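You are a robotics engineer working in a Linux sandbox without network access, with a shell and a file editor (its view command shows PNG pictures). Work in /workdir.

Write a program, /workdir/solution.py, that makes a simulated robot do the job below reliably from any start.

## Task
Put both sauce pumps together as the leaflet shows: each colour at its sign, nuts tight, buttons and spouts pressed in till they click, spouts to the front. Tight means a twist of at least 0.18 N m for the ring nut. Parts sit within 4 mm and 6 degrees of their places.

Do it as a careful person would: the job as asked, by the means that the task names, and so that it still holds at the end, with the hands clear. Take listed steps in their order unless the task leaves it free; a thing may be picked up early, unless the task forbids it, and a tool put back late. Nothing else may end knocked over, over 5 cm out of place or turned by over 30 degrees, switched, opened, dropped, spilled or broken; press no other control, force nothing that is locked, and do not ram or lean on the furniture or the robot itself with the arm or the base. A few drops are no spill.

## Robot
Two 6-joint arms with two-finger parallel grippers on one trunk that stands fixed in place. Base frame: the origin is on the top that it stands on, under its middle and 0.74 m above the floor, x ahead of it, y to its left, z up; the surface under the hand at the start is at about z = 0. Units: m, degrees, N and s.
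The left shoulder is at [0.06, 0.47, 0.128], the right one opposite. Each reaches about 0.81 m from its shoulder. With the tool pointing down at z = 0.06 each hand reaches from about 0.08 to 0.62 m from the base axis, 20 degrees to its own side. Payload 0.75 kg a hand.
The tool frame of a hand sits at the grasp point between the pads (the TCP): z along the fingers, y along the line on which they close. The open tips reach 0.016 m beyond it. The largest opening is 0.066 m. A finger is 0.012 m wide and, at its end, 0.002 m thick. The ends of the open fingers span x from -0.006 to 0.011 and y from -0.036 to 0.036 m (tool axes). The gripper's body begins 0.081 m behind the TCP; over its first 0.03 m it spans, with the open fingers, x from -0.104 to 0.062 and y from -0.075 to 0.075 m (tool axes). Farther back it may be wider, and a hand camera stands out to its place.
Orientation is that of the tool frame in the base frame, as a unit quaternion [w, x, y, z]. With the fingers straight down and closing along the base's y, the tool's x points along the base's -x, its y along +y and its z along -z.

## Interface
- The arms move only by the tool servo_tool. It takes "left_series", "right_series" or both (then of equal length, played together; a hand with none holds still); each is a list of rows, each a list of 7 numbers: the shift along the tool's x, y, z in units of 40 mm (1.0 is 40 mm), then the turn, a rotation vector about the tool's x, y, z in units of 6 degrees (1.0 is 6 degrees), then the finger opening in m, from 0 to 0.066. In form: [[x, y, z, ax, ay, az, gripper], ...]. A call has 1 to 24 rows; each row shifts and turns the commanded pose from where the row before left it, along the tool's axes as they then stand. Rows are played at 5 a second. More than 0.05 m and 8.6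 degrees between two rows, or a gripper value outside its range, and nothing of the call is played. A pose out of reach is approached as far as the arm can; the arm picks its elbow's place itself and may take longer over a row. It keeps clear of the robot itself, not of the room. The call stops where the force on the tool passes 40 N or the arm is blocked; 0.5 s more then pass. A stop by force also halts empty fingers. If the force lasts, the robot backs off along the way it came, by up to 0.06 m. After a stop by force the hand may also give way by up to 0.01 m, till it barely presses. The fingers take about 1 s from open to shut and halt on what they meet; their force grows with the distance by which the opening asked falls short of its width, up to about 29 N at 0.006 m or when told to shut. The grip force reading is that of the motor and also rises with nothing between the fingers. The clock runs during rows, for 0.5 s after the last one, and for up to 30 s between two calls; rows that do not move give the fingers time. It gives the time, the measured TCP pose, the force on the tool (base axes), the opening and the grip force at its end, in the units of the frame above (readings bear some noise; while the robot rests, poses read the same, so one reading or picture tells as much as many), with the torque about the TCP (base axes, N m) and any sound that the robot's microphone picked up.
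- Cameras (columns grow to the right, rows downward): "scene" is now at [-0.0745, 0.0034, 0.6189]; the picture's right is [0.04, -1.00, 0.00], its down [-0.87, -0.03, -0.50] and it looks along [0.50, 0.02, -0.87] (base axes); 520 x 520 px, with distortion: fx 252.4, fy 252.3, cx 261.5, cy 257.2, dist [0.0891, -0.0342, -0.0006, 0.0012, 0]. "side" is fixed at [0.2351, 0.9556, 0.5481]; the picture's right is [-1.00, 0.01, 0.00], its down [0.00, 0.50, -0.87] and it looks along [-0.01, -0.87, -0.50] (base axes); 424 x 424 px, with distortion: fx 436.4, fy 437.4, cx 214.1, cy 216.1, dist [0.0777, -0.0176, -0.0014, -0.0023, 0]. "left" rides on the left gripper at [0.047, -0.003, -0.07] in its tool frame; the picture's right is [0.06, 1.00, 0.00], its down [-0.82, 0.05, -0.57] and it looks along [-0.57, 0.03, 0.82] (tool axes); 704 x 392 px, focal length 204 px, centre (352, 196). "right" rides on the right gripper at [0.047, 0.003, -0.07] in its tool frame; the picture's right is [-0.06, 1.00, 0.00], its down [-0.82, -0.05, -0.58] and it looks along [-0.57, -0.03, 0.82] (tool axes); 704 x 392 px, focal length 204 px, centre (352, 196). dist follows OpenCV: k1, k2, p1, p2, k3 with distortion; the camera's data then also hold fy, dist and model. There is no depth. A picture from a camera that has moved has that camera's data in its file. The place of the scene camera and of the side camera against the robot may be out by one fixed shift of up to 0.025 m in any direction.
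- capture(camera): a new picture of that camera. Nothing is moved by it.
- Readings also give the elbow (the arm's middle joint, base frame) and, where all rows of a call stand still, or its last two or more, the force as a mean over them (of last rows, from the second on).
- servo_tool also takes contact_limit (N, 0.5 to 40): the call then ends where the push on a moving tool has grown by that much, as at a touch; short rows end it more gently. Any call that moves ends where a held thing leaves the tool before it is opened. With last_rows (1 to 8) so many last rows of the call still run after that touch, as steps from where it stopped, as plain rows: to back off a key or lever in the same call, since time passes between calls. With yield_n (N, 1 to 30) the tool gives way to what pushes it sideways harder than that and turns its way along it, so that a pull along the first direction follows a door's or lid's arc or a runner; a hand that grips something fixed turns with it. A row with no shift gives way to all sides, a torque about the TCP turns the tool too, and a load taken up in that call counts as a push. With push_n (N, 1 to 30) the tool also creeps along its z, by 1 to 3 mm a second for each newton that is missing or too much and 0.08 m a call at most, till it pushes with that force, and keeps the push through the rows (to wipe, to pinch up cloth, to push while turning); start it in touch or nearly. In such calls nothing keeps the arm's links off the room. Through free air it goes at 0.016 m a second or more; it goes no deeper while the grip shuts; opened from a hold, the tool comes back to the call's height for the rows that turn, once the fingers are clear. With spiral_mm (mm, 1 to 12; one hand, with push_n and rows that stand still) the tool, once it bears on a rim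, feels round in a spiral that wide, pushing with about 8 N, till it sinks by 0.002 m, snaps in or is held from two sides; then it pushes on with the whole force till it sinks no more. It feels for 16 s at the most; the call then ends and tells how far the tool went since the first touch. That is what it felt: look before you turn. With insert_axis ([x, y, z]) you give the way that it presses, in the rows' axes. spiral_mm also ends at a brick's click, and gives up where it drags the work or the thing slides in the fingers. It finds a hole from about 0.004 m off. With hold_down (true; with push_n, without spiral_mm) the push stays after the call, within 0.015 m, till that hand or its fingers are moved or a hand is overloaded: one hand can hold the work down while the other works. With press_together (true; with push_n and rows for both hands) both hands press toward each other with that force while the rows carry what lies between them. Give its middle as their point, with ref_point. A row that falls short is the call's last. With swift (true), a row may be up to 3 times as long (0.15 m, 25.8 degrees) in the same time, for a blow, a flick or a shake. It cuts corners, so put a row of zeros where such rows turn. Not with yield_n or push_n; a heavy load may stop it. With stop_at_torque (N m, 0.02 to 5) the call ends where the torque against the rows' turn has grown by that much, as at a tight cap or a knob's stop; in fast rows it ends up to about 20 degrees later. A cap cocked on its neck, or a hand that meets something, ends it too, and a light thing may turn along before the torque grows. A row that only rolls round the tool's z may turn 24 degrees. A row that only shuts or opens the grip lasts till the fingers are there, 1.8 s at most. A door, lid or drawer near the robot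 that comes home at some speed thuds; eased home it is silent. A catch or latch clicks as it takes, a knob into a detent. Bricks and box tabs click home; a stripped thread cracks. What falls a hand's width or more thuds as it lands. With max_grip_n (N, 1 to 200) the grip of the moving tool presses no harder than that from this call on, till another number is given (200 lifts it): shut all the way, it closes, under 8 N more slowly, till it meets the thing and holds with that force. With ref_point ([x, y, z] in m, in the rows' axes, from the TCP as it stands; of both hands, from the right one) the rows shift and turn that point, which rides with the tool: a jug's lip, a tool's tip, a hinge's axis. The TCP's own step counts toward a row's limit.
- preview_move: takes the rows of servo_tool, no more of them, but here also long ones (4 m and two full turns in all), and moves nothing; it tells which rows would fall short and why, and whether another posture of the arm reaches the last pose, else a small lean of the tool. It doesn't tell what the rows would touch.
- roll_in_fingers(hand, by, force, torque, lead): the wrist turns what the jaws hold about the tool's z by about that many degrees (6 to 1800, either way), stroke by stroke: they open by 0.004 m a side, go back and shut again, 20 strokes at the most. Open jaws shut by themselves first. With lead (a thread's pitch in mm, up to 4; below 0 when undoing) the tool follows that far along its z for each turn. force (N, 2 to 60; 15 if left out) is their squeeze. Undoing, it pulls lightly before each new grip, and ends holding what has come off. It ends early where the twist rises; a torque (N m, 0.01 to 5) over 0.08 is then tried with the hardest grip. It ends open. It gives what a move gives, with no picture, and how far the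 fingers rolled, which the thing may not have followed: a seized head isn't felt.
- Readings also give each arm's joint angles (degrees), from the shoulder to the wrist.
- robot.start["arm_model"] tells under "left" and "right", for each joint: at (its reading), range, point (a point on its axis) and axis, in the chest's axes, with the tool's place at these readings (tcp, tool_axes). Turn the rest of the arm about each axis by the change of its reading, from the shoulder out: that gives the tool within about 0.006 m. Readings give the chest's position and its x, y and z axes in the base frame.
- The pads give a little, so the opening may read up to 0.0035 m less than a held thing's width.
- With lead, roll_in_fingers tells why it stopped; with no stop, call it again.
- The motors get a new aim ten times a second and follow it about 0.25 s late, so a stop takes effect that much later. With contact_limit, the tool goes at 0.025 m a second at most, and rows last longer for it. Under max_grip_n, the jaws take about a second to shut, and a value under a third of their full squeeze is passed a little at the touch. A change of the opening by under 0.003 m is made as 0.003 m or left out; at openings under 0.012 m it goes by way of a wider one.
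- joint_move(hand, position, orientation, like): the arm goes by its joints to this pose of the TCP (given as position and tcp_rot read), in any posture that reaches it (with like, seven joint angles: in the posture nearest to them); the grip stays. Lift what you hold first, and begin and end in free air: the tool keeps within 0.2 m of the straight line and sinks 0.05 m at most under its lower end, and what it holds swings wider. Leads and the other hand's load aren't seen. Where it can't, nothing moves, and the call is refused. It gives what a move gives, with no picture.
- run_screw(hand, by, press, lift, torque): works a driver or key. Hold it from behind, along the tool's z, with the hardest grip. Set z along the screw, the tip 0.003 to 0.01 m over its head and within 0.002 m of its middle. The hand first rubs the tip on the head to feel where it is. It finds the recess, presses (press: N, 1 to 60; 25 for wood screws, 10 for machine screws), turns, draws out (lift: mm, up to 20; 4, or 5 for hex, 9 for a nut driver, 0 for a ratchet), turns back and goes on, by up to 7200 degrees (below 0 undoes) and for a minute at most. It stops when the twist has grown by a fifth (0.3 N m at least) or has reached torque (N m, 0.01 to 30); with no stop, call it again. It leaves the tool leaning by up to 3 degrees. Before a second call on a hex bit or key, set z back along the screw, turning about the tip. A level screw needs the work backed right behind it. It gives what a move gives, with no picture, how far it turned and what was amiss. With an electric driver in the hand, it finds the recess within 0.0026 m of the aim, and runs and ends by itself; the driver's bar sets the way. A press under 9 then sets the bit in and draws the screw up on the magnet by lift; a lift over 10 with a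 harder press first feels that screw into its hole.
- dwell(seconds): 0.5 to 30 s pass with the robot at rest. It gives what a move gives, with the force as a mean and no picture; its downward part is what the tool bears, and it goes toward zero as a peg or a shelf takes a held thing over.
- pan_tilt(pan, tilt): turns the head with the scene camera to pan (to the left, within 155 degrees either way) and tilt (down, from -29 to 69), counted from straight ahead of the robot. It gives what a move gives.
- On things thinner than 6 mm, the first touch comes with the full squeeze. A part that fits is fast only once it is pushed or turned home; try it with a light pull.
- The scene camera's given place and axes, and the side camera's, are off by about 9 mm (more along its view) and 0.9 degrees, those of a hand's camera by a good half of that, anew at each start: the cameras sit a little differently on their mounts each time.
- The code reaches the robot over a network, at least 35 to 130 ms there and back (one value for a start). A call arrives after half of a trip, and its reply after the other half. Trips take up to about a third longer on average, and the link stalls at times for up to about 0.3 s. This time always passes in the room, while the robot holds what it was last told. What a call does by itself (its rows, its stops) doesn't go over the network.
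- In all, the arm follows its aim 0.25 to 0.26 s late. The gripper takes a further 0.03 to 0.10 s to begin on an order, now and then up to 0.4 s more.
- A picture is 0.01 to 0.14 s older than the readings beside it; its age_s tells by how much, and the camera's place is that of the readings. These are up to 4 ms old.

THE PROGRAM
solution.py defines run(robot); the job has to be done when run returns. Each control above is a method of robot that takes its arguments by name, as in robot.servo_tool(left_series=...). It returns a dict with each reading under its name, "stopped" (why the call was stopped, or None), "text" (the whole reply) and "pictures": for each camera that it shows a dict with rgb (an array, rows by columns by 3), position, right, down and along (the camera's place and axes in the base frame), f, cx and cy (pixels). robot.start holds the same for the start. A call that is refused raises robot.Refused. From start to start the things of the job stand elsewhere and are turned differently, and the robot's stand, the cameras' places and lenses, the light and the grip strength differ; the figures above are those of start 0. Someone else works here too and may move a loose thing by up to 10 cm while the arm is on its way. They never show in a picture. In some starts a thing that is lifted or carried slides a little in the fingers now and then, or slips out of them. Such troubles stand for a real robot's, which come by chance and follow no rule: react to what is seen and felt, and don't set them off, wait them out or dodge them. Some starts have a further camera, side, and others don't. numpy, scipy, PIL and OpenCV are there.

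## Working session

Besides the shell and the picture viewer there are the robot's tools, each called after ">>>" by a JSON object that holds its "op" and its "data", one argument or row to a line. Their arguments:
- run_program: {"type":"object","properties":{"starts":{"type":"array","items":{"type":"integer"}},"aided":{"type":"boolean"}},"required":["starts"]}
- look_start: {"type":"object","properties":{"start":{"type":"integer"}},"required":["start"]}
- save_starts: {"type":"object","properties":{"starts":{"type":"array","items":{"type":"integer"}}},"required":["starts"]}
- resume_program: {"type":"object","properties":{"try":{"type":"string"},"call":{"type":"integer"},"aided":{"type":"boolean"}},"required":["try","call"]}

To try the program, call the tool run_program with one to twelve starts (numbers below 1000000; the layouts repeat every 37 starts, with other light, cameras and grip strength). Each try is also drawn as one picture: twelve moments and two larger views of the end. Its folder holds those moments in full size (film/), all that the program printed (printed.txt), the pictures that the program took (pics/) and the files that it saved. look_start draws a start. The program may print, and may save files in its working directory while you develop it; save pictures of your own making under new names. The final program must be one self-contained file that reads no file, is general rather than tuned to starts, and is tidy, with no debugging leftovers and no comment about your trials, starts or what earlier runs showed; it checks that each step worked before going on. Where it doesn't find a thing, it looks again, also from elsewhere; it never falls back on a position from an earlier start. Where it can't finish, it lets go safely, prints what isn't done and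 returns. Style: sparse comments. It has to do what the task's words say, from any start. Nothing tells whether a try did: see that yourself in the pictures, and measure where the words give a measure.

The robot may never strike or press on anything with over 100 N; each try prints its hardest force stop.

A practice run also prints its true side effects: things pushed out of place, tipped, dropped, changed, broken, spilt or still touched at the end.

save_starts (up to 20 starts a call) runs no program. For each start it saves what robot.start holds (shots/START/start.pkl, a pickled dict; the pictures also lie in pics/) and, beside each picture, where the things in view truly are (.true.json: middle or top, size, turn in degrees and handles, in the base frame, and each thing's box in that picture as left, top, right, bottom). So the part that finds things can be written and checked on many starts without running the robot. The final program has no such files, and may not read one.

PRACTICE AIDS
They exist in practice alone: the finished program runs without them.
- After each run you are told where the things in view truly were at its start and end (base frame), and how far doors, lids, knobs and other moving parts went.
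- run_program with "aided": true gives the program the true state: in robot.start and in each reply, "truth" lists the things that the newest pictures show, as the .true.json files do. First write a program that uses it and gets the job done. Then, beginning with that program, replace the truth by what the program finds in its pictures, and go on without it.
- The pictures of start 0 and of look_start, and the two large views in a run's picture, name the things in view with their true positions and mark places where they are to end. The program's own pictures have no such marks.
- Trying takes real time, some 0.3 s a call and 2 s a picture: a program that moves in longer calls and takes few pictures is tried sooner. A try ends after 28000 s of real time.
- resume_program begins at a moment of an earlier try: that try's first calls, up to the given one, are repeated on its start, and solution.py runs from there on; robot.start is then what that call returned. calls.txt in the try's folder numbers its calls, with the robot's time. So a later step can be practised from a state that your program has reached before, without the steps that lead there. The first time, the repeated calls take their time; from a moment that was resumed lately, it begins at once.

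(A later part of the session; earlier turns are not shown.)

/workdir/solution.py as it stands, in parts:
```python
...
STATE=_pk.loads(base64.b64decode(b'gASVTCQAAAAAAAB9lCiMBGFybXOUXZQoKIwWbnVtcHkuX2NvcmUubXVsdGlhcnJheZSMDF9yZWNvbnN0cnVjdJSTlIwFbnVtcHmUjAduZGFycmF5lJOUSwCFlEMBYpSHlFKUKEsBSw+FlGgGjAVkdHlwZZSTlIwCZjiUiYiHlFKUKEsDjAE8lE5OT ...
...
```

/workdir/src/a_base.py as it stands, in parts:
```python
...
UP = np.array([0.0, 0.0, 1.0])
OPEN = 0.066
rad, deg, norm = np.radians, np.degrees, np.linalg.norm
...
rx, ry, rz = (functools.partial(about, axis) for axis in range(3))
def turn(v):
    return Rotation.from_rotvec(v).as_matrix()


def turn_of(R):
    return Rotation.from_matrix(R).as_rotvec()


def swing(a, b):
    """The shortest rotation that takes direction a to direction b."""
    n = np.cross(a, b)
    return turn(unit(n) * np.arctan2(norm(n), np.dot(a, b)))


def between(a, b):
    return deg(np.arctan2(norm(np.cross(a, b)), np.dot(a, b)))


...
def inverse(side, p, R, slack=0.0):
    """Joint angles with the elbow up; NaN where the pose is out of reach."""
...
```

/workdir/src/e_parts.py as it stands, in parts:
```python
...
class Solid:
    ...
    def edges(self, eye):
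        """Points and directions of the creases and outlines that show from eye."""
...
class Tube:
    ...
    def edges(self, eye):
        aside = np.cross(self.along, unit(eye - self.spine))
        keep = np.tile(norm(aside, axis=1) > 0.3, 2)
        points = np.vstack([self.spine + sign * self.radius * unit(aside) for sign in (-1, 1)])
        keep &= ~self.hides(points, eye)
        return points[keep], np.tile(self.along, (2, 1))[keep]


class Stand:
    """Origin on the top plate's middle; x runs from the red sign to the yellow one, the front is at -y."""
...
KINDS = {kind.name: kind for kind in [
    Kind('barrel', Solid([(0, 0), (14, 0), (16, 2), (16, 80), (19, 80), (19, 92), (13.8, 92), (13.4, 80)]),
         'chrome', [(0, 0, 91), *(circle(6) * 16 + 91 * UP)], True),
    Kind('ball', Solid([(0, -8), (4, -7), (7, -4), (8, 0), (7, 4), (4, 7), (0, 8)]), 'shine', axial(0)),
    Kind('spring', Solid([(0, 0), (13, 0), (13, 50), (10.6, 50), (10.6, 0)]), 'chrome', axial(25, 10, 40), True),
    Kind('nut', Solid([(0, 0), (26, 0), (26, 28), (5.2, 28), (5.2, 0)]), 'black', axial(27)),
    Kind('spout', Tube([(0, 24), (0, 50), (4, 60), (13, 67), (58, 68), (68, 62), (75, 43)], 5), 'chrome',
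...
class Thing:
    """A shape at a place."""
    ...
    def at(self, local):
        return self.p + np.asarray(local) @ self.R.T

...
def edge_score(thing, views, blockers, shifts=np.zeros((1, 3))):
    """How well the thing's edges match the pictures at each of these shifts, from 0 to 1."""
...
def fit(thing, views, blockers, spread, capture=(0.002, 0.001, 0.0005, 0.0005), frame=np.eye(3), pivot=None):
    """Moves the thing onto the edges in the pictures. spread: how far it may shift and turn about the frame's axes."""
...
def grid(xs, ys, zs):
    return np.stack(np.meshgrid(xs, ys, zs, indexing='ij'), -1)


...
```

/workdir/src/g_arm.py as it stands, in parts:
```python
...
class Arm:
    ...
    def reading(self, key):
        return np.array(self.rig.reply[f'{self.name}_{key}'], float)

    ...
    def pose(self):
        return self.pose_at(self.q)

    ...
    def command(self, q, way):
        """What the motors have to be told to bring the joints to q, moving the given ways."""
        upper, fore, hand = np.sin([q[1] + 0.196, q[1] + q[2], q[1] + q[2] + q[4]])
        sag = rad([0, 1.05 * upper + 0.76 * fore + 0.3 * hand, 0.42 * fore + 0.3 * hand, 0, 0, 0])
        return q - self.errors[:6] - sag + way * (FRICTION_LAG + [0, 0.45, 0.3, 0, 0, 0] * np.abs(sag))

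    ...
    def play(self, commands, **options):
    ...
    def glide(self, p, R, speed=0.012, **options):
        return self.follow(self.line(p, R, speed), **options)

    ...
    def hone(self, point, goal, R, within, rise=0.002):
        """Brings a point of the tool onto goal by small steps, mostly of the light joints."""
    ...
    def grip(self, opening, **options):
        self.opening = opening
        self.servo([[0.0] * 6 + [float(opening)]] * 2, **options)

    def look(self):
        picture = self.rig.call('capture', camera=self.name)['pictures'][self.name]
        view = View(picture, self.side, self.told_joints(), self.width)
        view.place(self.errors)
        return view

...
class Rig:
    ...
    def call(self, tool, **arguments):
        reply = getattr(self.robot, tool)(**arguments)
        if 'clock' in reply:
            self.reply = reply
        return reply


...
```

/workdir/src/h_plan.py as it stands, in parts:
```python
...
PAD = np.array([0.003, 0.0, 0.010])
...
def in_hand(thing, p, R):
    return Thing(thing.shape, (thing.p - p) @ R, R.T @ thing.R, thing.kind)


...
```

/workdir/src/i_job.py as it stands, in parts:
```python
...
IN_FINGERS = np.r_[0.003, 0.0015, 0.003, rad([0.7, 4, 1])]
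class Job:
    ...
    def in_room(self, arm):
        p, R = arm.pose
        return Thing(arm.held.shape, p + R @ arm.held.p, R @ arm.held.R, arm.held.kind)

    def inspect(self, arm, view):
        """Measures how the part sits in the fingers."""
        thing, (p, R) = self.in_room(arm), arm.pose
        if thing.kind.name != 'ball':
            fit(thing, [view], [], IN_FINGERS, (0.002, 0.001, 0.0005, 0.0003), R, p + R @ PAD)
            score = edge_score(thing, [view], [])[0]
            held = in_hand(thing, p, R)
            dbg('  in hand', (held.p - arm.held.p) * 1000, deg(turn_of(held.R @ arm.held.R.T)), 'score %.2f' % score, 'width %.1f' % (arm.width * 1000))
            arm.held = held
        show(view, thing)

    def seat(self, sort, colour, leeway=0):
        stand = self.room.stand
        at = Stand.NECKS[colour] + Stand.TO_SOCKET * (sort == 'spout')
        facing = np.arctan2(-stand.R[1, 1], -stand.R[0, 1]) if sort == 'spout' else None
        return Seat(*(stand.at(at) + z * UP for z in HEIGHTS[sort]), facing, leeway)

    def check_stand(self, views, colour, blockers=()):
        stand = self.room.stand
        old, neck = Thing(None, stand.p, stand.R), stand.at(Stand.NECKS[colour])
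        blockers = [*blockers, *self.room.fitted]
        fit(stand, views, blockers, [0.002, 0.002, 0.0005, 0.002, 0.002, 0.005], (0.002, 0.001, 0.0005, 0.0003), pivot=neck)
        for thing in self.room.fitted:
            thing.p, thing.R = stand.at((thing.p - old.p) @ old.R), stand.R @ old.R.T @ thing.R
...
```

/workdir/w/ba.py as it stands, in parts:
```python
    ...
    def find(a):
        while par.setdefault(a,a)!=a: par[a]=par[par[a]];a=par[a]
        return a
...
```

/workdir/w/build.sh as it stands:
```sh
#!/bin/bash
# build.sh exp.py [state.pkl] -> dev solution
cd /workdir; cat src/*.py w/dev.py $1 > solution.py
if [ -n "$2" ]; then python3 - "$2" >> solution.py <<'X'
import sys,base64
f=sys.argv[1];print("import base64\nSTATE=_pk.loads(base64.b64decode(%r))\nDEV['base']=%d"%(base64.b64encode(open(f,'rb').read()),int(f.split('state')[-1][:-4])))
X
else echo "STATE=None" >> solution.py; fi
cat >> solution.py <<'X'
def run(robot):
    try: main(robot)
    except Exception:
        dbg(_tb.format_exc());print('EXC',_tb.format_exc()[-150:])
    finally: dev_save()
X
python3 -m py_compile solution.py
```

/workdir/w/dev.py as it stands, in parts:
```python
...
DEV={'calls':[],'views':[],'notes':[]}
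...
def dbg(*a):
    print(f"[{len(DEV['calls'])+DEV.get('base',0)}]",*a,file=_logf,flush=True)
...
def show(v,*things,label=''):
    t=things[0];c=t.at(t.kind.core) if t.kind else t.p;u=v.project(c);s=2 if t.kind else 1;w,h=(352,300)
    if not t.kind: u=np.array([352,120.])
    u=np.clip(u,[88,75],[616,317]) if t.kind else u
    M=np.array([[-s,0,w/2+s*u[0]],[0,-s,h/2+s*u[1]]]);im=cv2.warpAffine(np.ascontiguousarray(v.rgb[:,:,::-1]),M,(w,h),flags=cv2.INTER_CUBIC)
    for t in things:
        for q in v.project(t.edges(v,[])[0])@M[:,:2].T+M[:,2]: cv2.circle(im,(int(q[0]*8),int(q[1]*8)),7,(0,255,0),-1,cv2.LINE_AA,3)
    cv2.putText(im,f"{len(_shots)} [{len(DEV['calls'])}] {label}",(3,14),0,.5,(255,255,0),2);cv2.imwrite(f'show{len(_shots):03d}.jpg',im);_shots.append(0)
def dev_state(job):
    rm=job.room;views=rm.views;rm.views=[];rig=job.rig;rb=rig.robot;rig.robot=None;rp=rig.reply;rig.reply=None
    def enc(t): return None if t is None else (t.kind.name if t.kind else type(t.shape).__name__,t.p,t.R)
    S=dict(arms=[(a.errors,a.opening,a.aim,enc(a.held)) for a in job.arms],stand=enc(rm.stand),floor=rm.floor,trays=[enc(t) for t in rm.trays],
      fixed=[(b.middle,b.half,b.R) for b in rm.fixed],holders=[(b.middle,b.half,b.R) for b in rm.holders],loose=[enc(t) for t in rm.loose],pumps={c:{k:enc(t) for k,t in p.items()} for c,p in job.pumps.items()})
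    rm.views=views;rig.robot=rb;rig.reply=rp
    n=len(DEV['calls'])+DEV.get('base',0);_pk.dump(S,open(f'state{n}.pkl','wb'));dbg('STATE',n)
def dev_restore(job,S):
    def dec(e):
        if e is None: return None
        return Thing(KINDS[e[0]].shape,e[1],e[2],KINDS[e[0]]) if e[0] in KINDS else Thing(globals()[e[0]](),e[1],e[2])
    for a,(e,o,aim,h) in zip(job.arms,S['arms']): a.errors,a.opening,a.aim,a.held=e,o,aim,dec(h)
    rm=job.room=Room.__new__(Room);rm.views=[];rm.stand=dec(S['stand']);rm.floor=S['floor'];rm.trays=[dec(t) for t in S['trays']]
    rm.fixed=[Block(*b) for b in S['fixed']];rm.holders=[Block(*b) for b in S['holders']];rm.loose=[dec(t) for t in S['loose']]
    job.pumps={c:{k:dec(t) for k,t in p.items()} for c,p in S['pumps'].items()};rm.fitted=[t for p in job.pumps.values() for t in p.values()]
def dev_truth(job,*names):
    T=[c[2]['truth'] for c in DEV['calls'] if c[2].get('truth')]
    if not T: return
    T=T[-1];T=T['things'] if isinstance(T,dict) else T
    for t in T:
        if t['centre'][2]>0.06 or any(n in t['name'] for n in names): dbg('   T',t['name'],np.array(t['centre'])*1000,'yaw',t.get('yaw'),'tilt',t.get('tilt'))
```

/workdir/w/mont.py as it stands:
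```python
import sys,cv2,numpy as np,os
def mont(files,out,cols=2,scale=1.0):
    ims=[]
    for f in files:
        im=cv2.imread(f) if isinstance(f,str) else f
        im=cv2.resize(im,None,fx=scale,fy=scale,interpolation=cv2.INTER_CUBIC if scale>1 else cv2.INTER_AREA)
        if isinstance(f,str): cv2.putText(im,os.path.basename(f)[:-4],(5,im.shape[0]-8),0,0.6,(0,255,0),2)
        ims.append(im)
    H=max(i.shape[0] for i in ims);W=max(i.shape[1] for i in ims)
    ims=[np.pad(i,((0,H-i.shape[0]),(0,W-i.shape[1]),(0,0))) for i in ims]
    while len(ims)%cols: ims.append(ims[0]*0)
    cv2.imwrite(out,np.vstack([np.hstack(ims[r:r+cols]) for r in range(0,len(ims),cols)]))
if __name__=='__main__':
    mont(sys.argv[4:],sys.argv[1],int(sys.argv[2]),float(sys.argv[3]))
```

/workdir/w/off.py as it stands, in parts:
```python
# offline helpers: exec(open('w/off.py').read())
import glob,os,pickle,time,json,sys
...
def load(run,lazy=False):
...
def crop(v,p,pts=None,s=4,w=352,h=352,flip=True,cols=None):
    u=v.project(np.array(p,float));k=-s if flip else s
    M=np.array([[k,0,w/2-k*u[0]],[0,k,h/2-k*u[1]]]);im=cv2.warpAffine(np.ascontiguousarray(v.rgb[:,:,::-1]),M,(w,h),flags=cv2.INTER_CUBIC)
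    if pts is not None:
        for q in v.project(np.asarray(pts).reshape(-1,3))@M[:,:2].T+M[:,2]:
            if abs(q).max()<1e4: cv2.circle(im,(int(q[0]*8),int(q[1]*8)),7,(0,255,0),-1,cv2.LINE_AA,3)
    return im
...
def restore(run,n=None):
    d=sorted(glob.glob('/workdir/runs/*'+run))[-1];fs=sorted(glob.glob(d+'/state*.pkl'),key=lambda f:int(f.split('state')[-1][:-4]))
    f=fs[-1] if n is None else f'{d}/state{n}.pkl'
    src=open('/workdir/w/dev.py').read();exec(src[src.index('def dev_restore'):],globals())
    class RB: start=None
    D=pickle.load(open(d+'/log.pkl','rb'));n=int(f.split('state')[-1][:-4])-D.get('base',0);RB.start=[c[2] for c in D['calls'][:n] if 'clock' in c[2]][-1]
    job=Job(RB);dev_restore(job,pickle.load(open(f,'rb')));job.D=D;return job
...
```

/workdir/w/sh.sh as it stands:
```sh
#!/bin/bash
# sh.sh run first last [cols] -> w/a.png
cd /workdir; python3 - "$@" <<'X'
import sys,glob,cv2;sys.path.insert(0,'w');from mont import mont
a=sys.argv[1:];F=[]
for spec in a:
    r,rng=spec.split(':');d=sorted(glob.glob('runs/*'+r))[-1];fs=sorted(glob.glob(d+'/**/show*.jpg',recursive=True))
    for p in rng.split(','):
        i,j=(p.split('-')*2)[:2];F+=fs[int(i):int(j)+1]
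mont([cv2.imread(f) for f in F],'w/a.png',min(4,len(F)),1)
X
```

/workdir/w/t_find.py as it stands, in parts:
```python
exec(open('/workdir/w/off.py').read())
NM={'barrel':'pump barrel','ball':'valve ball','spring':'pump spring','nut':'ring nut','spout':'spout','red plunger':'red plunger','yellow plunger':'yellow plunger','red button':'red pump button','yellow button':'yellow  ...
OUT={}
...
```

View /workdir/w/a.png

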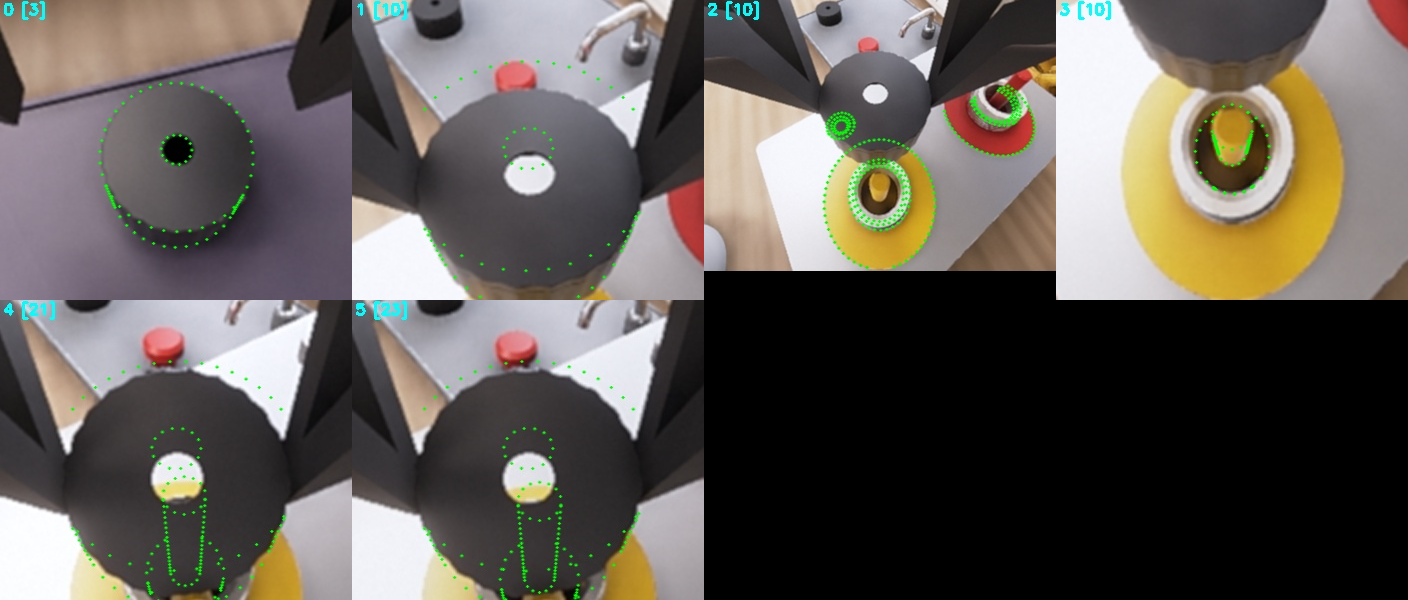

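```bash
cd /workdir; cat > /tmp/t.py <<'X'
exec(open('w/off.py').read())
D,V=load('016_start5');job=restore('016_start5');K=KINDS['nut']
for c in D['calls'][:12]:
    r=c[2];print(c[0],r.get('clock'),r.get('right_grip_width'),r.get('right_grip_force'),[ (t['centre'],t['tilt'],t['yaw']) for t in r.get('truth',[]) if t['name']=='ring nut' and t['centre'][1]<0.2], r.get('right_position'))
ims=[]
for v in V[1:3]:
    p,R=v.hand;best=[]
    for a in np.arange(-40,41,4):
        t=Thing(K.shape,p+R@(PAD-ry(rad(a))@[0,0,-.016]),R@ry(rad(a))@rx(np.pi),K)
        sh=grid(np.arange(-.012,.0121,.001),[0],np.arange(-.01,.0101,.001)).reshape(-1,3)@R.T
        s=edge_score(t,[v],[],sh);t.p=t.p+sh[s.argmax()]
        fit(t,[v],[],IN_FINGERS,(0.001,0.0005,0.0003),R,p+R@PAD);best.append((edge_score(t,[v],[])[0],a,t))
    for s,a,t in sorted(best,key=lambda b:-b[0])[:3]:
        h=in_hand(t,p,R);print('%.2f'%s,a,h.at([0,0,.016])*1000,deg(np.arctan2(h.R[0,2],-h.R[2,2])))
    t=max(best,key=lambda b:b[0])[2];ims.append(crop(v,t.at(K.core),t.edges(v,[])[0],s=2.5,w=600,h=500))
mont(ims,'w/a.png',2,1)
X
python3 /tmp/t.py
```

```text
servo_tool 429.4 0.0205 0.0 [([0.314, -0.228, 0.022], 0, 9.0)] [0.2693, -0.4123, 0.3558]
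servo_tool 432.8 0.0661 0.1 [([0.314, -0.228, 0.022], 0, 9.0)] [0.3062, -0.2247, 0.0961]
capture None None None [([0.314, -0.228, 0.022], 0, 9.0)] None
servo_tool 435.2 0.0661 0.0 [([0.314, -0.228, 0.022], 0, 9.0)] [0.3116, -0.2232, 0.0425]
servo_tool 437.2 0.0661 0.1 [([0.314, -0.228, 0.022], 0, 9.0)] [0.3105, -0.2238, 0.0303]
servo_tool 438.6 0.0661 0.1 [([0.314, -0.228, 0.022], 0, 9.0)] [0.3115, -0.2228, 0.0317]
servo_tool 440.3 0.0506 32.6 [([0.313, -0.228, 0.022], 0, 9.0)] [0.3116, -0.2227, 0.0318]
servo_tool 443.1 0.0502 32.4 [([0.311, -0.229, 0.073], 1, 7.0)] [0.3103, -0.2233, 0.0946]
servo_tool 447.0 0.0502 31.9 [([0.232, 0.001, 0.203], 1, -8.0)] [0.2308, 0.0067, 0.2255]
capture None None None [([0.232, 0.001, 0.203], 1, -8.0)] None
servo_tool 449.3 0.0502 31.7 [([0.219, -0.026, 0.199], 6, -8.0)] [0.2174, -0.0213, 0.222]
servo_tool 451.9 0.0502 32.1 [([0.22, -0.023, 0.188], 9, -8.0)] [0.2183, -0.0192, 0.2113]
0.55 4 [ 2.7   0.37 21.47] 0.8584220369360553
0.55 0 [ 2.63  0.33 21.59] 1.2864425933673094
0.54 -4 [ 2.79  0.45 21.44] 1.7848191449457371
0.44 -8 [ 1.58  0.13 18.36] 11.71232372029088
0.41 -24 [-0.9   0.38 20.2 ] 22.786186314231486
0.41 -12 [ 1.57  0.47 18.35] 12.924536111483174
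```

View /workdir/w/a.png

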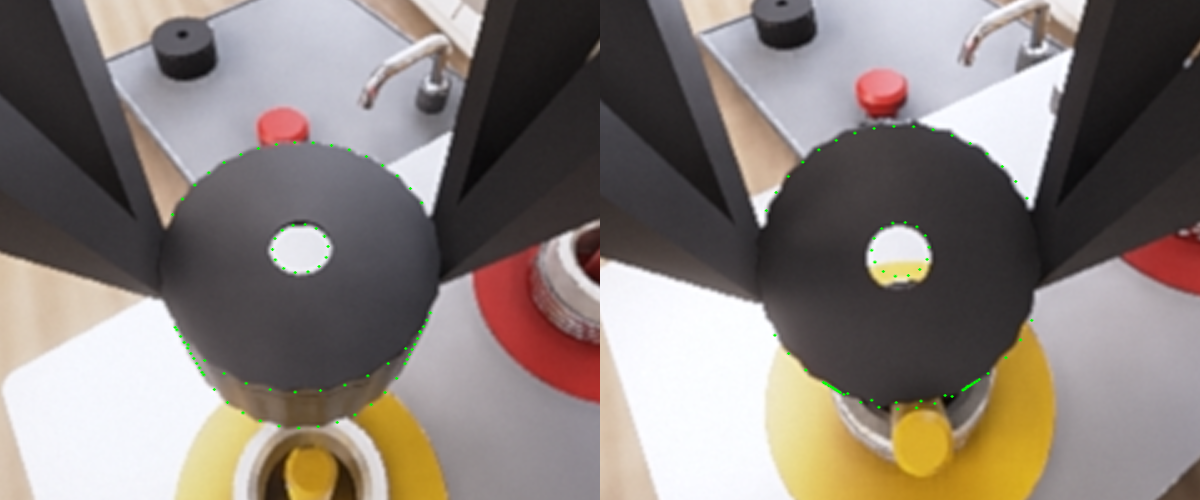

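```bash
cd /workdir; python3 - <<'X'
s=open('src/e_parts.py').read()
s=s.replace("(26, 28), (5.2, 28), (5.2, 0)]","(26, 28), (5.8, 28), (5.8, 26)]")
open('src/e_parts.py','w').write(s)
s=open('src/i_job.py').read()
a=s.index("    def inspect(");b=s.index("    def seat(")
s=s[:a]+'''    def inspect(self, arm, view):
        """Measures how the part sits in the fingers; it may have slid or swung."""
        before, (p, R) = self.in_room(arm), arm.pose
        if before.kind.name == 'ball':
            return
        pad, shifts = p + R @ PAD, grid(np.arange(-0.012, 0.0121, 0.0015), [0], np.arange(-0.009, 0.024, 0.0015)).reshape(-1, 3)
        guesses = []
        for angle in rad(np.arange(-30, 31, 5)):
            D = turn(R[:, 1] * angle)
            guess = Thing(before.shape, pad + D @ (before.p - pad), D @ before.R, before.kind)
            scores = edge_score(guess, [view], [], shifts @ R.T)
            guess.p, guess.score = guess.p + R @ shifts[scores.argmax()], scores.max()
            guesses.append(guess)
        guesses = [self.in_room(arm)] + sorted(guesses, key=lambda guess: -guess.score)[:4]
        for guess in guesses:
            fit(guess, [view], [], IN_FINGERS, (0.0015, 0.001, 0.0005, 0.0003), R, pad)
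            guess.score = edge_score(guess, [view], [])[0]
        best = max(guesses, key=lambda guess: guess.score + 0.07 * (guess is guesses[0]))
        held = in_hand(best, p, R)
        dbg('  in hand', (held.p - arm.held.p) * 1000, deg(turn_of(held.R @ arm.held.R.T)), 'score', np.array([g.score for g in guesses]), 'width %.1f' % (arm.width * 1000));show(view, best)
        arm.held = held

'''+s[b:]
open('src/i_job.py','w').write(s)
X
w/build.sh w/e_2.py runs/014_start5/state226.pkl
```

```text
(no output)
```

>>> {"op": "resume_program", "data": {
  "try": "014_start5",
  "call": 226,
  "aided": true
}}

```text
start 5: the program ran to its end; ended at 467 s after 27 calls; force stops 0; side effects: sp nut1 is still touched; picture: runs/017_start5/film.png
truly, at the start (base frame, m): sauce stand middle [0.277, -0.006, 0.071], turned -172.0 degrees; pump barrel middle [0.359, 0.232, 0.054], turned -80.0 degrees; valve ball middle [0.325, 0.096, 0.008], turned -3.0 degrees; pump spring middle [0.438, 0.289, 0.033], turned -75.0 degrees; red plunger middle [0.299, -0.39, 0.04], turned 101.0 degrees; pump barrel middle [0.389, -0.211, 0.054], turned 166.0 degrees; valve ball middle [0.246, -0.286, 0.016], turned 137.0 degrees; pump spring middle [0.206, -0.338, 0.025], turned -30.0 degrees; yellow plunger middle [0.214, 0.147, 0.032], turned -6.0 degrees; ring nut middle [0.27, 0.322, 0.022], turned -78.0 degrees; red pump button middle [0.305, 0.196, 0.022], turned 4.0 degrees; spout middle [0.396, 0.182, 0.044], turned -78.0 degrees; ring nut middle [0.311, -0.229, 0.022], turned 9.0 degrees; yellow pump button middle [0.301, -0.305, 0.022], turned -84.0 degrees; spout middle [0.404, -0.381, 0.044], turned -84.0 degrees; grey parts tray middle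 [0.34, 0.26, 0.015], turned -78.0 degrees
truly, at the end (base frame, m): sauce stand middle [0.277, -0.006, 0.071], turned -172.0 degrees; pump barrel middle [0.22, -0.028, 0.107], turned -114.0 degrees; red plunger middle [0.338, -0.012, 0.153], turned 52.0 degrees; pump barrel middle [0.338, -0.012, 0.107], turned -170.0 degrees; yellow plunger middle [0.22, -0.029, 0.153], turned -21.0 degrees; ring nut middle [0.27, 0.322, 0.022], turned -78.0 degrees; red pump button middle [0.305, 0.196, 0.022], turned 4.0 degrees; spout middle [0.396, 0.182, 0.044], turned -78.0 degrees; ring nut middle [0.22, -0.029, 0.152], turned -7.0 degrees; yellow pump button middle [0.305, -0.305, 0.022], turned -84.0 degrees; spout middle [0.407, -0.381, 0.044], turned -84.0 degrees; purple parts tray middle [0.359, -0.297, 0.015], turned -84.0 degrees; grey parts tray middle [0.34, 0.26, 0.015], turned -78.0 degrees; yellow t-shirt middle [0.568, -0.033, 0.038], its own corners (two of the hem, then the upper outer ends) [[0.653, -0.044, 0.002], [0.563, -0.06, 0.002], [0.55, 0.067, 0.001], [0.625, -0.108, 0.002]], the middle of its top edge [0.479, 0.028, 0.001], 17% lying open; sauce pump leaflet middle [0.596, 0.392, 0.133], turned -90.0 degrees
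```

```bash
cd /workdir; grep -v "T \(sauce\|pump\|valve\|red pl\)" runs/017_start5/dbg.txt; w/sh.sh 017_start5:0-11
```

```text
[226] STEP yellow 0.5260790655486383
[229] take right nut tilt 1 moved [ 2.77  0.33 -0.03] score 0.47
[233]   miss [0.59 0.16 1.24] point [ 2.83 -0.33  8.73] width 50.6
[236]   in hand [-0.49  0.31  0.25] [-0.43 -0.51 -0.01] score [0.52 0.52 0.52 0.41 0.52] width 50.6
[236]   neck moved [0.12 1.51 0.05] score 0.65
[242] hone [ 0.28 -0.04  1.21]
[244] sink -2.318641932750337 [ 0.05  0.22 32.47] [ -3.5 -11.3  -8.5]
[245]    T yellow plunger [220. -29. 153.] yaw -21.0 tilt 0
[245]    T ring nut [219. -29. 173.] yaw -6.0 tilt 1
[246] sink -1.5097309790518871 [ 0.14  0.86 24.96] [-0.7 -2.  -3.5]
[247]    T yellow plunger [220. -29. 153.] yaw -21.0 tilt 1
[247]    T ring nut [220. -28. 166.] yaw -6.0 tilt 2
[248] sink -2.111253494338416 [ 0.03  1.37 16.85] [-1.2 -4.4 -4. ]
[249]    T yellow plunger [220. -28. 153.] yaw -21.0 tilt 2
[249]    T ring nut [220. -27. 158.] yaw -6.0 tilt 3
[250] sink 2.1952109946921596 [ 0.83  0.75 13.05] [-0.5 -3.3  0.3]
[251]    T yellow plunger [220. -28. 153.] yaw -21.0 tilt 1
[251]    T ring nut [220. -28. 154.] yaw -7.0 tilt 5
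[252] sink 4.17409646103289 [ 0.34  0.17 11.22] [-0.9 -5.4  0.1]
[253]    T yellow plunger [220. -29. 153.] yaw -21.0 tilt 0
[253]    T ring nut [220. -29. 152.] yaw -7.0 tilt 0
[253] STATE 253
```

View /workdir/w/a.png

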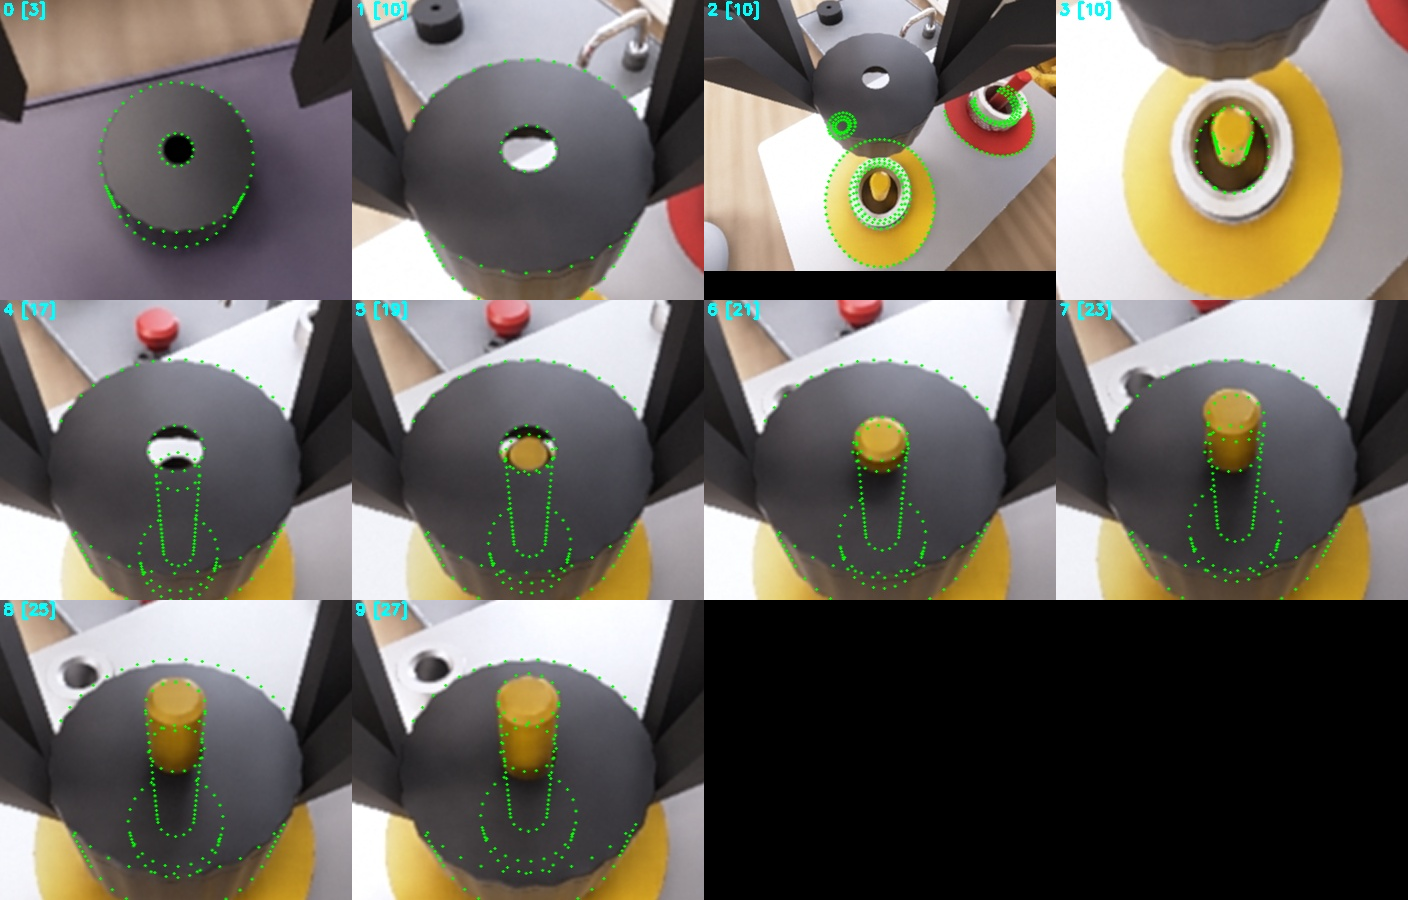

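```bash
cd /workdir; cat > w/e_3.py <<'X'
def main(robot):
    job=Job(robot);dev_restore(job,STATE);arm=job.arms[1];colour='yellow'
    arm.grip(OPEN);nut=job.in_room(arm);arm.held=None
    neck=job.room.stand.at(Stand.NECKS[colour]);p,R=arm.pose
    R=swing(R[:,2],-UP)@R;tip=np.array([0,0,.010])
    arm.glide(neck+UP*0.034,R);dbg(arm.hone(tip,neck+UP*0.024,R,0.0006,0.0015)*1000,between(arm.pose[1][:,2],-UP),deg(arm.q))
    show(arm.look(),nut);dev_truth(job);dev_state(job)
    for i in range(7):
        r=job.rig.call('roll_in_fingers',hand=arm.name,by=360,force=15,lead=3,torque=0.22)
        dbg(r['text'][:r['text'].find('clock')][:600] if i else r['text']);dbg((arm.pose[0]-neck)*1000,deg(arm.q),arm.reading('moment'),arm.reading('contact_force'),r['clock'])
        show(arm.look(),nut);dev_truth(job)
        if r['stopped']: break
X
w/build.sh w/e_3.py runs/017_start5/state253.pkl
```

```text
(no output)
```

>>> {"op": "resume_program", "data": {
  "try": "017_start5",
  "call": 253,
  "aided": true
}}

```text
start 5: the program ran to its end; ended at 506 s after 7 calls; force stops 0; side effects: sp nut1 is still touched; picture: runs/018_start5/film.png
truly, at the start (base frame, m): sauce stand middle [0.277, -0.006, 0.071], turned -172.0 degrees; pump barrel middle [0.359, 0.232, 0.054], turned -80.0 degrees; valve ball middle [0.325, 0.096, 0.008], turned -3.0 degrees; pump spring middle [0.438, 0.289, 0.033], turned -75.0 degrees; red plunger middle [0.299, -0.39, 0.04], turned 101.0 degrees; pump barrel middle [0.389, -0.211, 0.054], turned 166.0 degrees; valve ball middle [0.246, -0.286, 0.016], turned 137.0 degrees; pump spring middle [0.206, -0.338, 0.025], turned -30.0 degrees; yellow plunger middle [0.214, 0.147, 0.032], turned -6.0 degrees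; ring nut middle [0.27, 0.322, 0.022], turned -78.0 degrees; red pump button middle [0.305, 0.196, 0.022], turned 4.0 degrees; spout middle [0.396, 0.182, 0.044], turned -78.0 degrees; ring nut middle [0.311, -0.229, 0.022], turned 9.0 degrees; yellow pump button middle [0.301, -0.305, 0.022], turned -84.0 degrees; spout middle [0.404, -0.381, 0.044], turned -84.0 degrees; grey parts tray middle [0.34, 0.26, 0.015], turned -78.0 degrees
truly, at the end (base frame, m): sauce stand middle [0.277, -0.006, 0.071], turned -172.0 degrees; pump barrel middle [0.22, -0.028, 0.107], turned -114.0 degrees; red plunger middle [0.338, -0.012, 0.153], turned 52.0 degrees; pump barrel middle [0.338, -0.012, 0.107], turned -170.0 degrees; yellow plunger middle [0.22, -0.029, 0.153], turned -21.0 degrees; ring nut middle [0.27, 0.322, 0.022], turned -78.0 degrees; red pump button middle [0.305, 0.196, 0.022], turned 4.0 degrees; spout middle [0.396, 0.182, 0.044], turned -78.0 degrees; ring nut middle [0.22, -0.029, 0.151], turned -159.0 degrees; yellow pump button middle [0.305, -0.305, 0.022], turned -84.0 degrees; spout middle [0.407, -0.381, 0.044], turned -84.0 degrees; purple parts tray middle [0.359, -0.297, 0.015], turned -84.0 degrees; grey parts tray middle [0.34, 0.26, 0.015], turned -78.0 degrees; yellow t-shirt middle [0.568, -0.033, 0.038], its own corners (two of the hem, then the upper outer ends) [[0.653, -0.044, 0.002], [0.563, -0.06, 0.002], [0.55, 0.067, 0.001], [0.625, -0.108, 0.002]], the middle of its top edge [0.479, 0.028, 0.001], 17% lying open; sauce pump leaflet middle [0.596, 0.392, 0.133], turned -90.0 degrees
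```

```bash
cd /workdir; grep -v "T \(pump\|valve\|red pl\)" runs/018_start5/dbg.txt | cut -c1-700; w/sh.sh 018_start5:0-11
```

```text
[257] [ 0.01 -0.44  1.15] 0.5945051840335874 [70.35 22.74 72.07 -0.45 85.58  2.65]
[258]    T sauce stand [277.  -6.  71.] yaw -172.0 tilt 0
[258]    T yellow plunger [220. -29. 153.] yaw -21.0 tilt 0
[258]    T ring nut [220. -29. 152.] yaw -7.0 tilt 0
[258]    T sauce pump leaflet [596. 392. 133.] yaw -90.0 tilt 0
[258] STATE 258
[259]   STOP roll_in_fingers the arm has no room for the strokes
[259]   EXTRA {'fingers rolled': 153.0, 'strokes': 5}
[259] clock: 505.7
left_position: [0.2686, 0.4174, 0.3563]
left_tcp_rot: [0.042, 0.082, 0.996, 0.003]
left_contact_force: [-0.5, -0.6, -0.2]
left_moment: [0.0, 0.0, 0.0]
left_grip_width: 0.0205
left_grip_force: 0.1
left_joint angles: [15.2, -24.8, 0.0, 89.1, -1.3, 111.0, 5.2]
left_elbow: [-0.009, 0.4891, 0.4251]
right_position: [0.2176, -0.0275, 0.1571]
right_tcp_rot: [-0.001, 0.735, 0.678, 0.004]
right_contact_force: [1.4, 1.3, 1.3]
right_moment: [-0.19, 0.11, 0.08]
right_grip_width: 0.0509
right_grip_force: 12.4
right_joint angles: [70.5, 22.4, 0.0, 72.6, -0.2, 84.6, 165.0]
right_elbow: [0.117, -0.3099, 0.3831]
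chest position: [-0.0001, -0.0, 0.128]
chest axes: [[1.0, 0.0, 0.0], [0.0, 1.0, 0.0], [0.0, 0.0, 1.0]]
head pan, tilt: [-2.2, 57.9]
fingers rolled: 153.0
strokes: 5
stopped: the arm has no room for the strokes
[259] [ 0.32 -1.38 30.83] [ 70.03  22.68  72.55  -0.    85.51 168.59] [-0.19  0.11  0.08] [1.4 1.3 1.3] 505.7
[260]    T sauce stand [277.  -6.  71.] yaw -172.0 tilt 0
[260]    T yellow plunger [220. -29. 153.] yaw -21.0 tilt 0
[260]    T ring nut [220. -29. 151.] yaw -159.0 tilt 0
[260]    T sauce pump leaflet [596. 392. 133.] yaw -90.0 tilt 0
```

```bash
cd /workdir; cat > w/e_3.py <<'X'
def main(robot):
    job=Job(robot);dev_restore(job,STATE);arm=job.arms[1];colour='yellow'
    neck=job.room.stand.at(Stand.NECKS[colour]);q0=arm.q
    def tr():
        arm.look();T=DEV['calls'][-1][2]['truth'];return [(t['name'][:5],t['centre'][2],t['yaw']) for t in T if t['name'] in('ring nut','sauce stand') and t['centre'][2]>.06]
    def rep(s): dbg(s,'q5 %.1f'%deg(arm.q[5]),'cmd %.1f'%deg(inverse(arm.side,*arm.aim,0.3)[5]+arm.errors[5]),(arm.pose[0]-neck)*1000,'M',arm.reading('moment'),'F',arm.reading('contact_force'),'%.1f %.1f'%(arm.width*1000,arm.reading('grip_force')),tr())
    def roll(to,step,**k):
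        q=arm.q;n=int(abs(to-q[5])/rad(step))+1
        return arm.play([arm.command(np.r_[q0[:5],a],0) for a in np.linspace(q[5],to,n+1)[1:]],**k)
    for i in range(6):
        arm.grip(OPEN);roll(rad(-150),8);rep('back')
        arm.grip(0.0,max_grip_n=8);rep('grip')
        st=roll(rad(150),6,stop_at_torque=0.12);rep('turn')
        if st: break
    dev_state(job)
    arm.grip(OPEN);roll(rad(-60),8);arm.grip(0.0,max_grip_n=200);rep('grip')
    a=arm.q[5]
    for i in range(14):
        a+=rad(3);arm.play([arm.command(np.r_[q0[:5],a],0)]*5);rep('step')
        if abs(arm.reading('moment')[2])>1.2: break
X
w/build.sh w/e_3.py runs/018_start5/state258.pkl
```

```text
(no output)
```

>>> {"op": "resume_program", "data": {
  "try": "018_start5",
  "call": 258,
  "aided": true
}}

```text
start 5: the program ran to its end; ended at 580 s after 56 calls; force stops 0; side effects: sp nut1 is still touched; picture: runs/019_start5/film.png
truly, at the start (base frame, m): sauce stand middle [0.277, -0.006, 0.071], turned -172.0 degrees; pump barrel middle [0.359, 0.232, 0.054], turned -80.0 degrees; valve ball middle [0.325, 0.096, 0.008], turned -3.0 degrees; pump spring middle [0.438, 0.289, 0.033], turned -75.0 degrees; red plunger middle [0.299, -0.39, 0.04], turned 101.0 degrees; pump barrel middle [0.389, -0.211, 0.054], turned 166.0 degrees; valve ball middle [0.246, -0.286, 0.016], turned 137.0 degrees; pump spring middle [0.206, -0.338, 0.025], turned -30.0 degrees; yellow plunger middle [0.214, 0.147, 0.032], turned -6.0 degrees; ring nut middle [0.27, 0.322, 0.022], turned -78.0 degrees; red pump button middle [0.305, 0.196, 0.022], turned 4.0 degrees; spout middle [0.396, 0.182, 0.044], turned -78.0 degrees; ring nut middle [0.311, -0.229, 0.022], turned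 9.0 degrees; yellow pump button middle [0.301, -0.305, 0.022], turned -84.0 degrees; spout middle [0.404, -0.381, 0.044], turned -84.0 degrees; grey parts tray middle [0.34, 0.26, 0.015], turned -78.0 degrees
truly, at the end (base frame, m): sauce stand middle [0.277, -0.007, 0.071], turned -174.0 degrees; red plunger middle [0.338, -0.016, 0.153], turned 50.0 degrees; pump barrel middle [0.338, -0.016, 0.107], turned -172.0 degrees; yellow plunger middle [0.219, -0.028, 0.153], turned -25.0 degrees; ring nut middle [0.27, 0.322, 0.022], turned -78.0 degrees; red pump button middle [0.305, 0.196, 0.022], turned 4.0 degrees; spout middle [0.396, 0.182, 0.044], turned -78.0 degrees; ring nut middle [0.219, -0.029, 0.143], turned -27.0 degrees; yellow pump button middle [0.305, -0.305, 0.022], turned -84.0 degrees; spout middle [0.407, -0.381, 0.044], turned -84.0 degrees; purple parts tray middle [0.359, -0.297, 0.015], turned -84.0 degrees; grey parts tray middle [0.34, 0.26, 0.015], turned -78.0 degrees; yellow t-shirt middle [0.568, -0.033, 0.038], its own corners (two of the hem, then the upper outer ends) [[0.653, -0.044, 0.002], [0.563, -0.06, 0.002], [0.55, 0.067, 0.001], [0.625, -0.108, 0.002]], the middle of its top edge [0.479, 0.028, 0.001], 17% lying open; sauce pump leaflet middle [0.596, 0.392, 0.133], turned -90.0 degrees
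```

```bash
cd /workdir; cat runs/019_start5/dbg.txt | cut -c1-260
```

```text
[261] back q5 -149.7 cmd -150.0 [-0.64  0.93 32.88] M [ 0.01 -0.02 -0.03] F [1.7 4.5 0.5] 66.1 0.1 [('sauce', 0.071, -172.0), ('ring ', 0.152, -7.0)]
[263] grip q5 -149.7 cmd -150.0 [ 0.66  0.27 32.74] M [-0.09  0.17  0.03] F [2.1 2.6 0.1] 51.5 8.5 [('sauce', 0.071, -172.0), ('ring ', 0.152, -6.0)]
[267] turn q5 149.6 cmd 150.0 [ 0.33  0.3  31.49] M [0.23 0.17 0.05] F [-1.8 -6.9 -0.1] 51.5 8.7 [('sauce', 0.071, -172.0), ('ring ', 0.15, 55.0)]
[271] back q5 -149.6 cmd -150.0 [-0.12  1.58 33.37] M [ 0.25 -0.21  0.01] F [-0.2  0.3 -0.9] 66.1 0.1 [('sauce', 0.071, -172.0), ('ring ', 0.15, 55.0)]
[273] grip q5 -150.1 cmd -150.0 [ 1.5   1.11 33.22] M [-0.38 -0.1   0.02] F [ 5.4 13.5  6.7] 50.8 7.4 [('sauce', 0.071, -172.0), ('ring ', 0.15, 56.0)]
[277] turn q5 149.4 cmd 150.0 [ 0.23  0.84 32.05] M [-0.28  0.35  0.07] F [0.1 0.4 0.4] 50.8 7.4 [('sauce', 0.071, -172.0), ('ring ', 0.147, 115.0)]
[281] back q5 -149.9 cmd -150.0 [-0.55  0.53 32.76] M [-0.11 -0.09 -0.05] F [-2.7 -5.9 -3.2] 65.7 0.1 [('sauce', 0.071, -172.0), ('ring ', 0.147, 115.0)]
[283] grip q5 -150.0 cmd -150.0 [ 0.45  0.15 32.99] M [0.17 0.07 0.03] F [-0.2 -4.   0.7] 50.8 7.5 [('sauce', 0.071, -172.0), ('ring ', 0.147, 116.0)]
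[287] turn q5 149.1 cmd 150.0 [ 0.38  0.41 31.78] M [0.22 0.12 0.02] F [-1.6 -4.1 -0.3] 50.8 8.3 [('sauce', 0.071, -172.0), ('ring ', 0.145, 178.0)]
[291] back q5 -150.2 cmd -150.0 [-0.33  1.24 32.76] M [-0.32  0.04 -0.03] F [2.7 8.1 3.4] 65.7 0.1 [('sauce', 0.071, -172.0), ('ring ', 0.145, 178.0)]
[293] grip q5 -150.3 cmd -150.0 [ 1.47  0.86 32.46] M [-0.14 -0.18  0.02] F [0.9 1.5 0.2] 51.1 8.3 [('sauce', 0.071, -172.0), ('ring ', 0.145, 180.0)]
[295]   STOP servo_tool stopped in row 12 (right hand): the torque grew by the amount asked; the commanded pose is now the measured one
[295]   EXTRA {'stopped in row 12 (right hand)': 'the torque grew by the amount asked; the commanded pose is now the measured one'}
[296] turn q5 53.2 cmd 53.2 [-0.06 -0.01 31.81] M [-0.18  0.06 -0.26] F [2.4 8.8 6.9] 50.9 6.2 [('sauce', 0.071, -172.0), ('ring ', 0.143, -15.0)]
[296] STATE 296
[300] grip q5 -61.1 cmd -60.0 [ 0.16  0.77 34.68] M [ 0.85 -0.66 -0.01] F [-2.2 -4.4 -8.3] 50.6 32.7 [('sauce', 0.071, -172.0), ('ring ', 0.143, -15.0)]
[302] step q5 -60.2 cmd -58.1 [-0.43  1.86 34.49] M [ 0.02 -0.22  0.28] F [ 2.4  5.8 -0.1] 50.4 32.6 [('sauce', 0.071, -172.0), ('ring ', 0.143, -15.0)]
[304] step q5 -57.9 cmd -55.1 [-0.47  1.55 34.4 ] M [-0.01  0.05  0.39] F [ 0.5  1.3 -6.9] 50.2 32.0 [('sauce', 0.071, -172.0), ('ring ', 0.143, -18.0)]
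[306] step q5 -55.8 cmd -52.1 [-0.4   1.52 34.31] M [ 0.14 -0.08  0.64] F [ -2.3  -6.7 -10.9] 50.0 31.5 [('sauce', 0.071, -172.0), ('ring ', 0.143, -20.0)]
[308] step q5 -53.6 cmd -49.1 [-0.44  1.64 34.35] M [0.17 0.05 0.91] F [ -1.8  -7.4 -10.9] 50.0 31.0 [('sauce', 0.071, -172.0), ('ring ', 0.143, -22.0)]
[310] step q5 -51.5 cmd -46.1 [-0.54  1.91 34.22] M [-0.36  0.2   1.1 ] F [4.9 7.2 0.2] 50.0 31.4 [('sauce', 0.071, -172.0), ('ring ', 0.143, -23.0)]
[312] step q5 -48.3 cmd -43.1 [-0.94  1.74 34.09] M [0.11 0.27 1.07] F [ 1.3  0.8 -5.9] 50.0 32.4 [('sauce', 0.071, -174.0), ('ring ', 0.143, -26.0)]
[314] step q5 -46.2 cmd -40.1 [-0.93  1.92 33.96] M [-0.42  0.54  1.33] F [ 4.7  7.4 -0.1] 50.2 32.0 [('sauce', 0.071, -174.0), ('ring ', 0.143, -27.0)]
```

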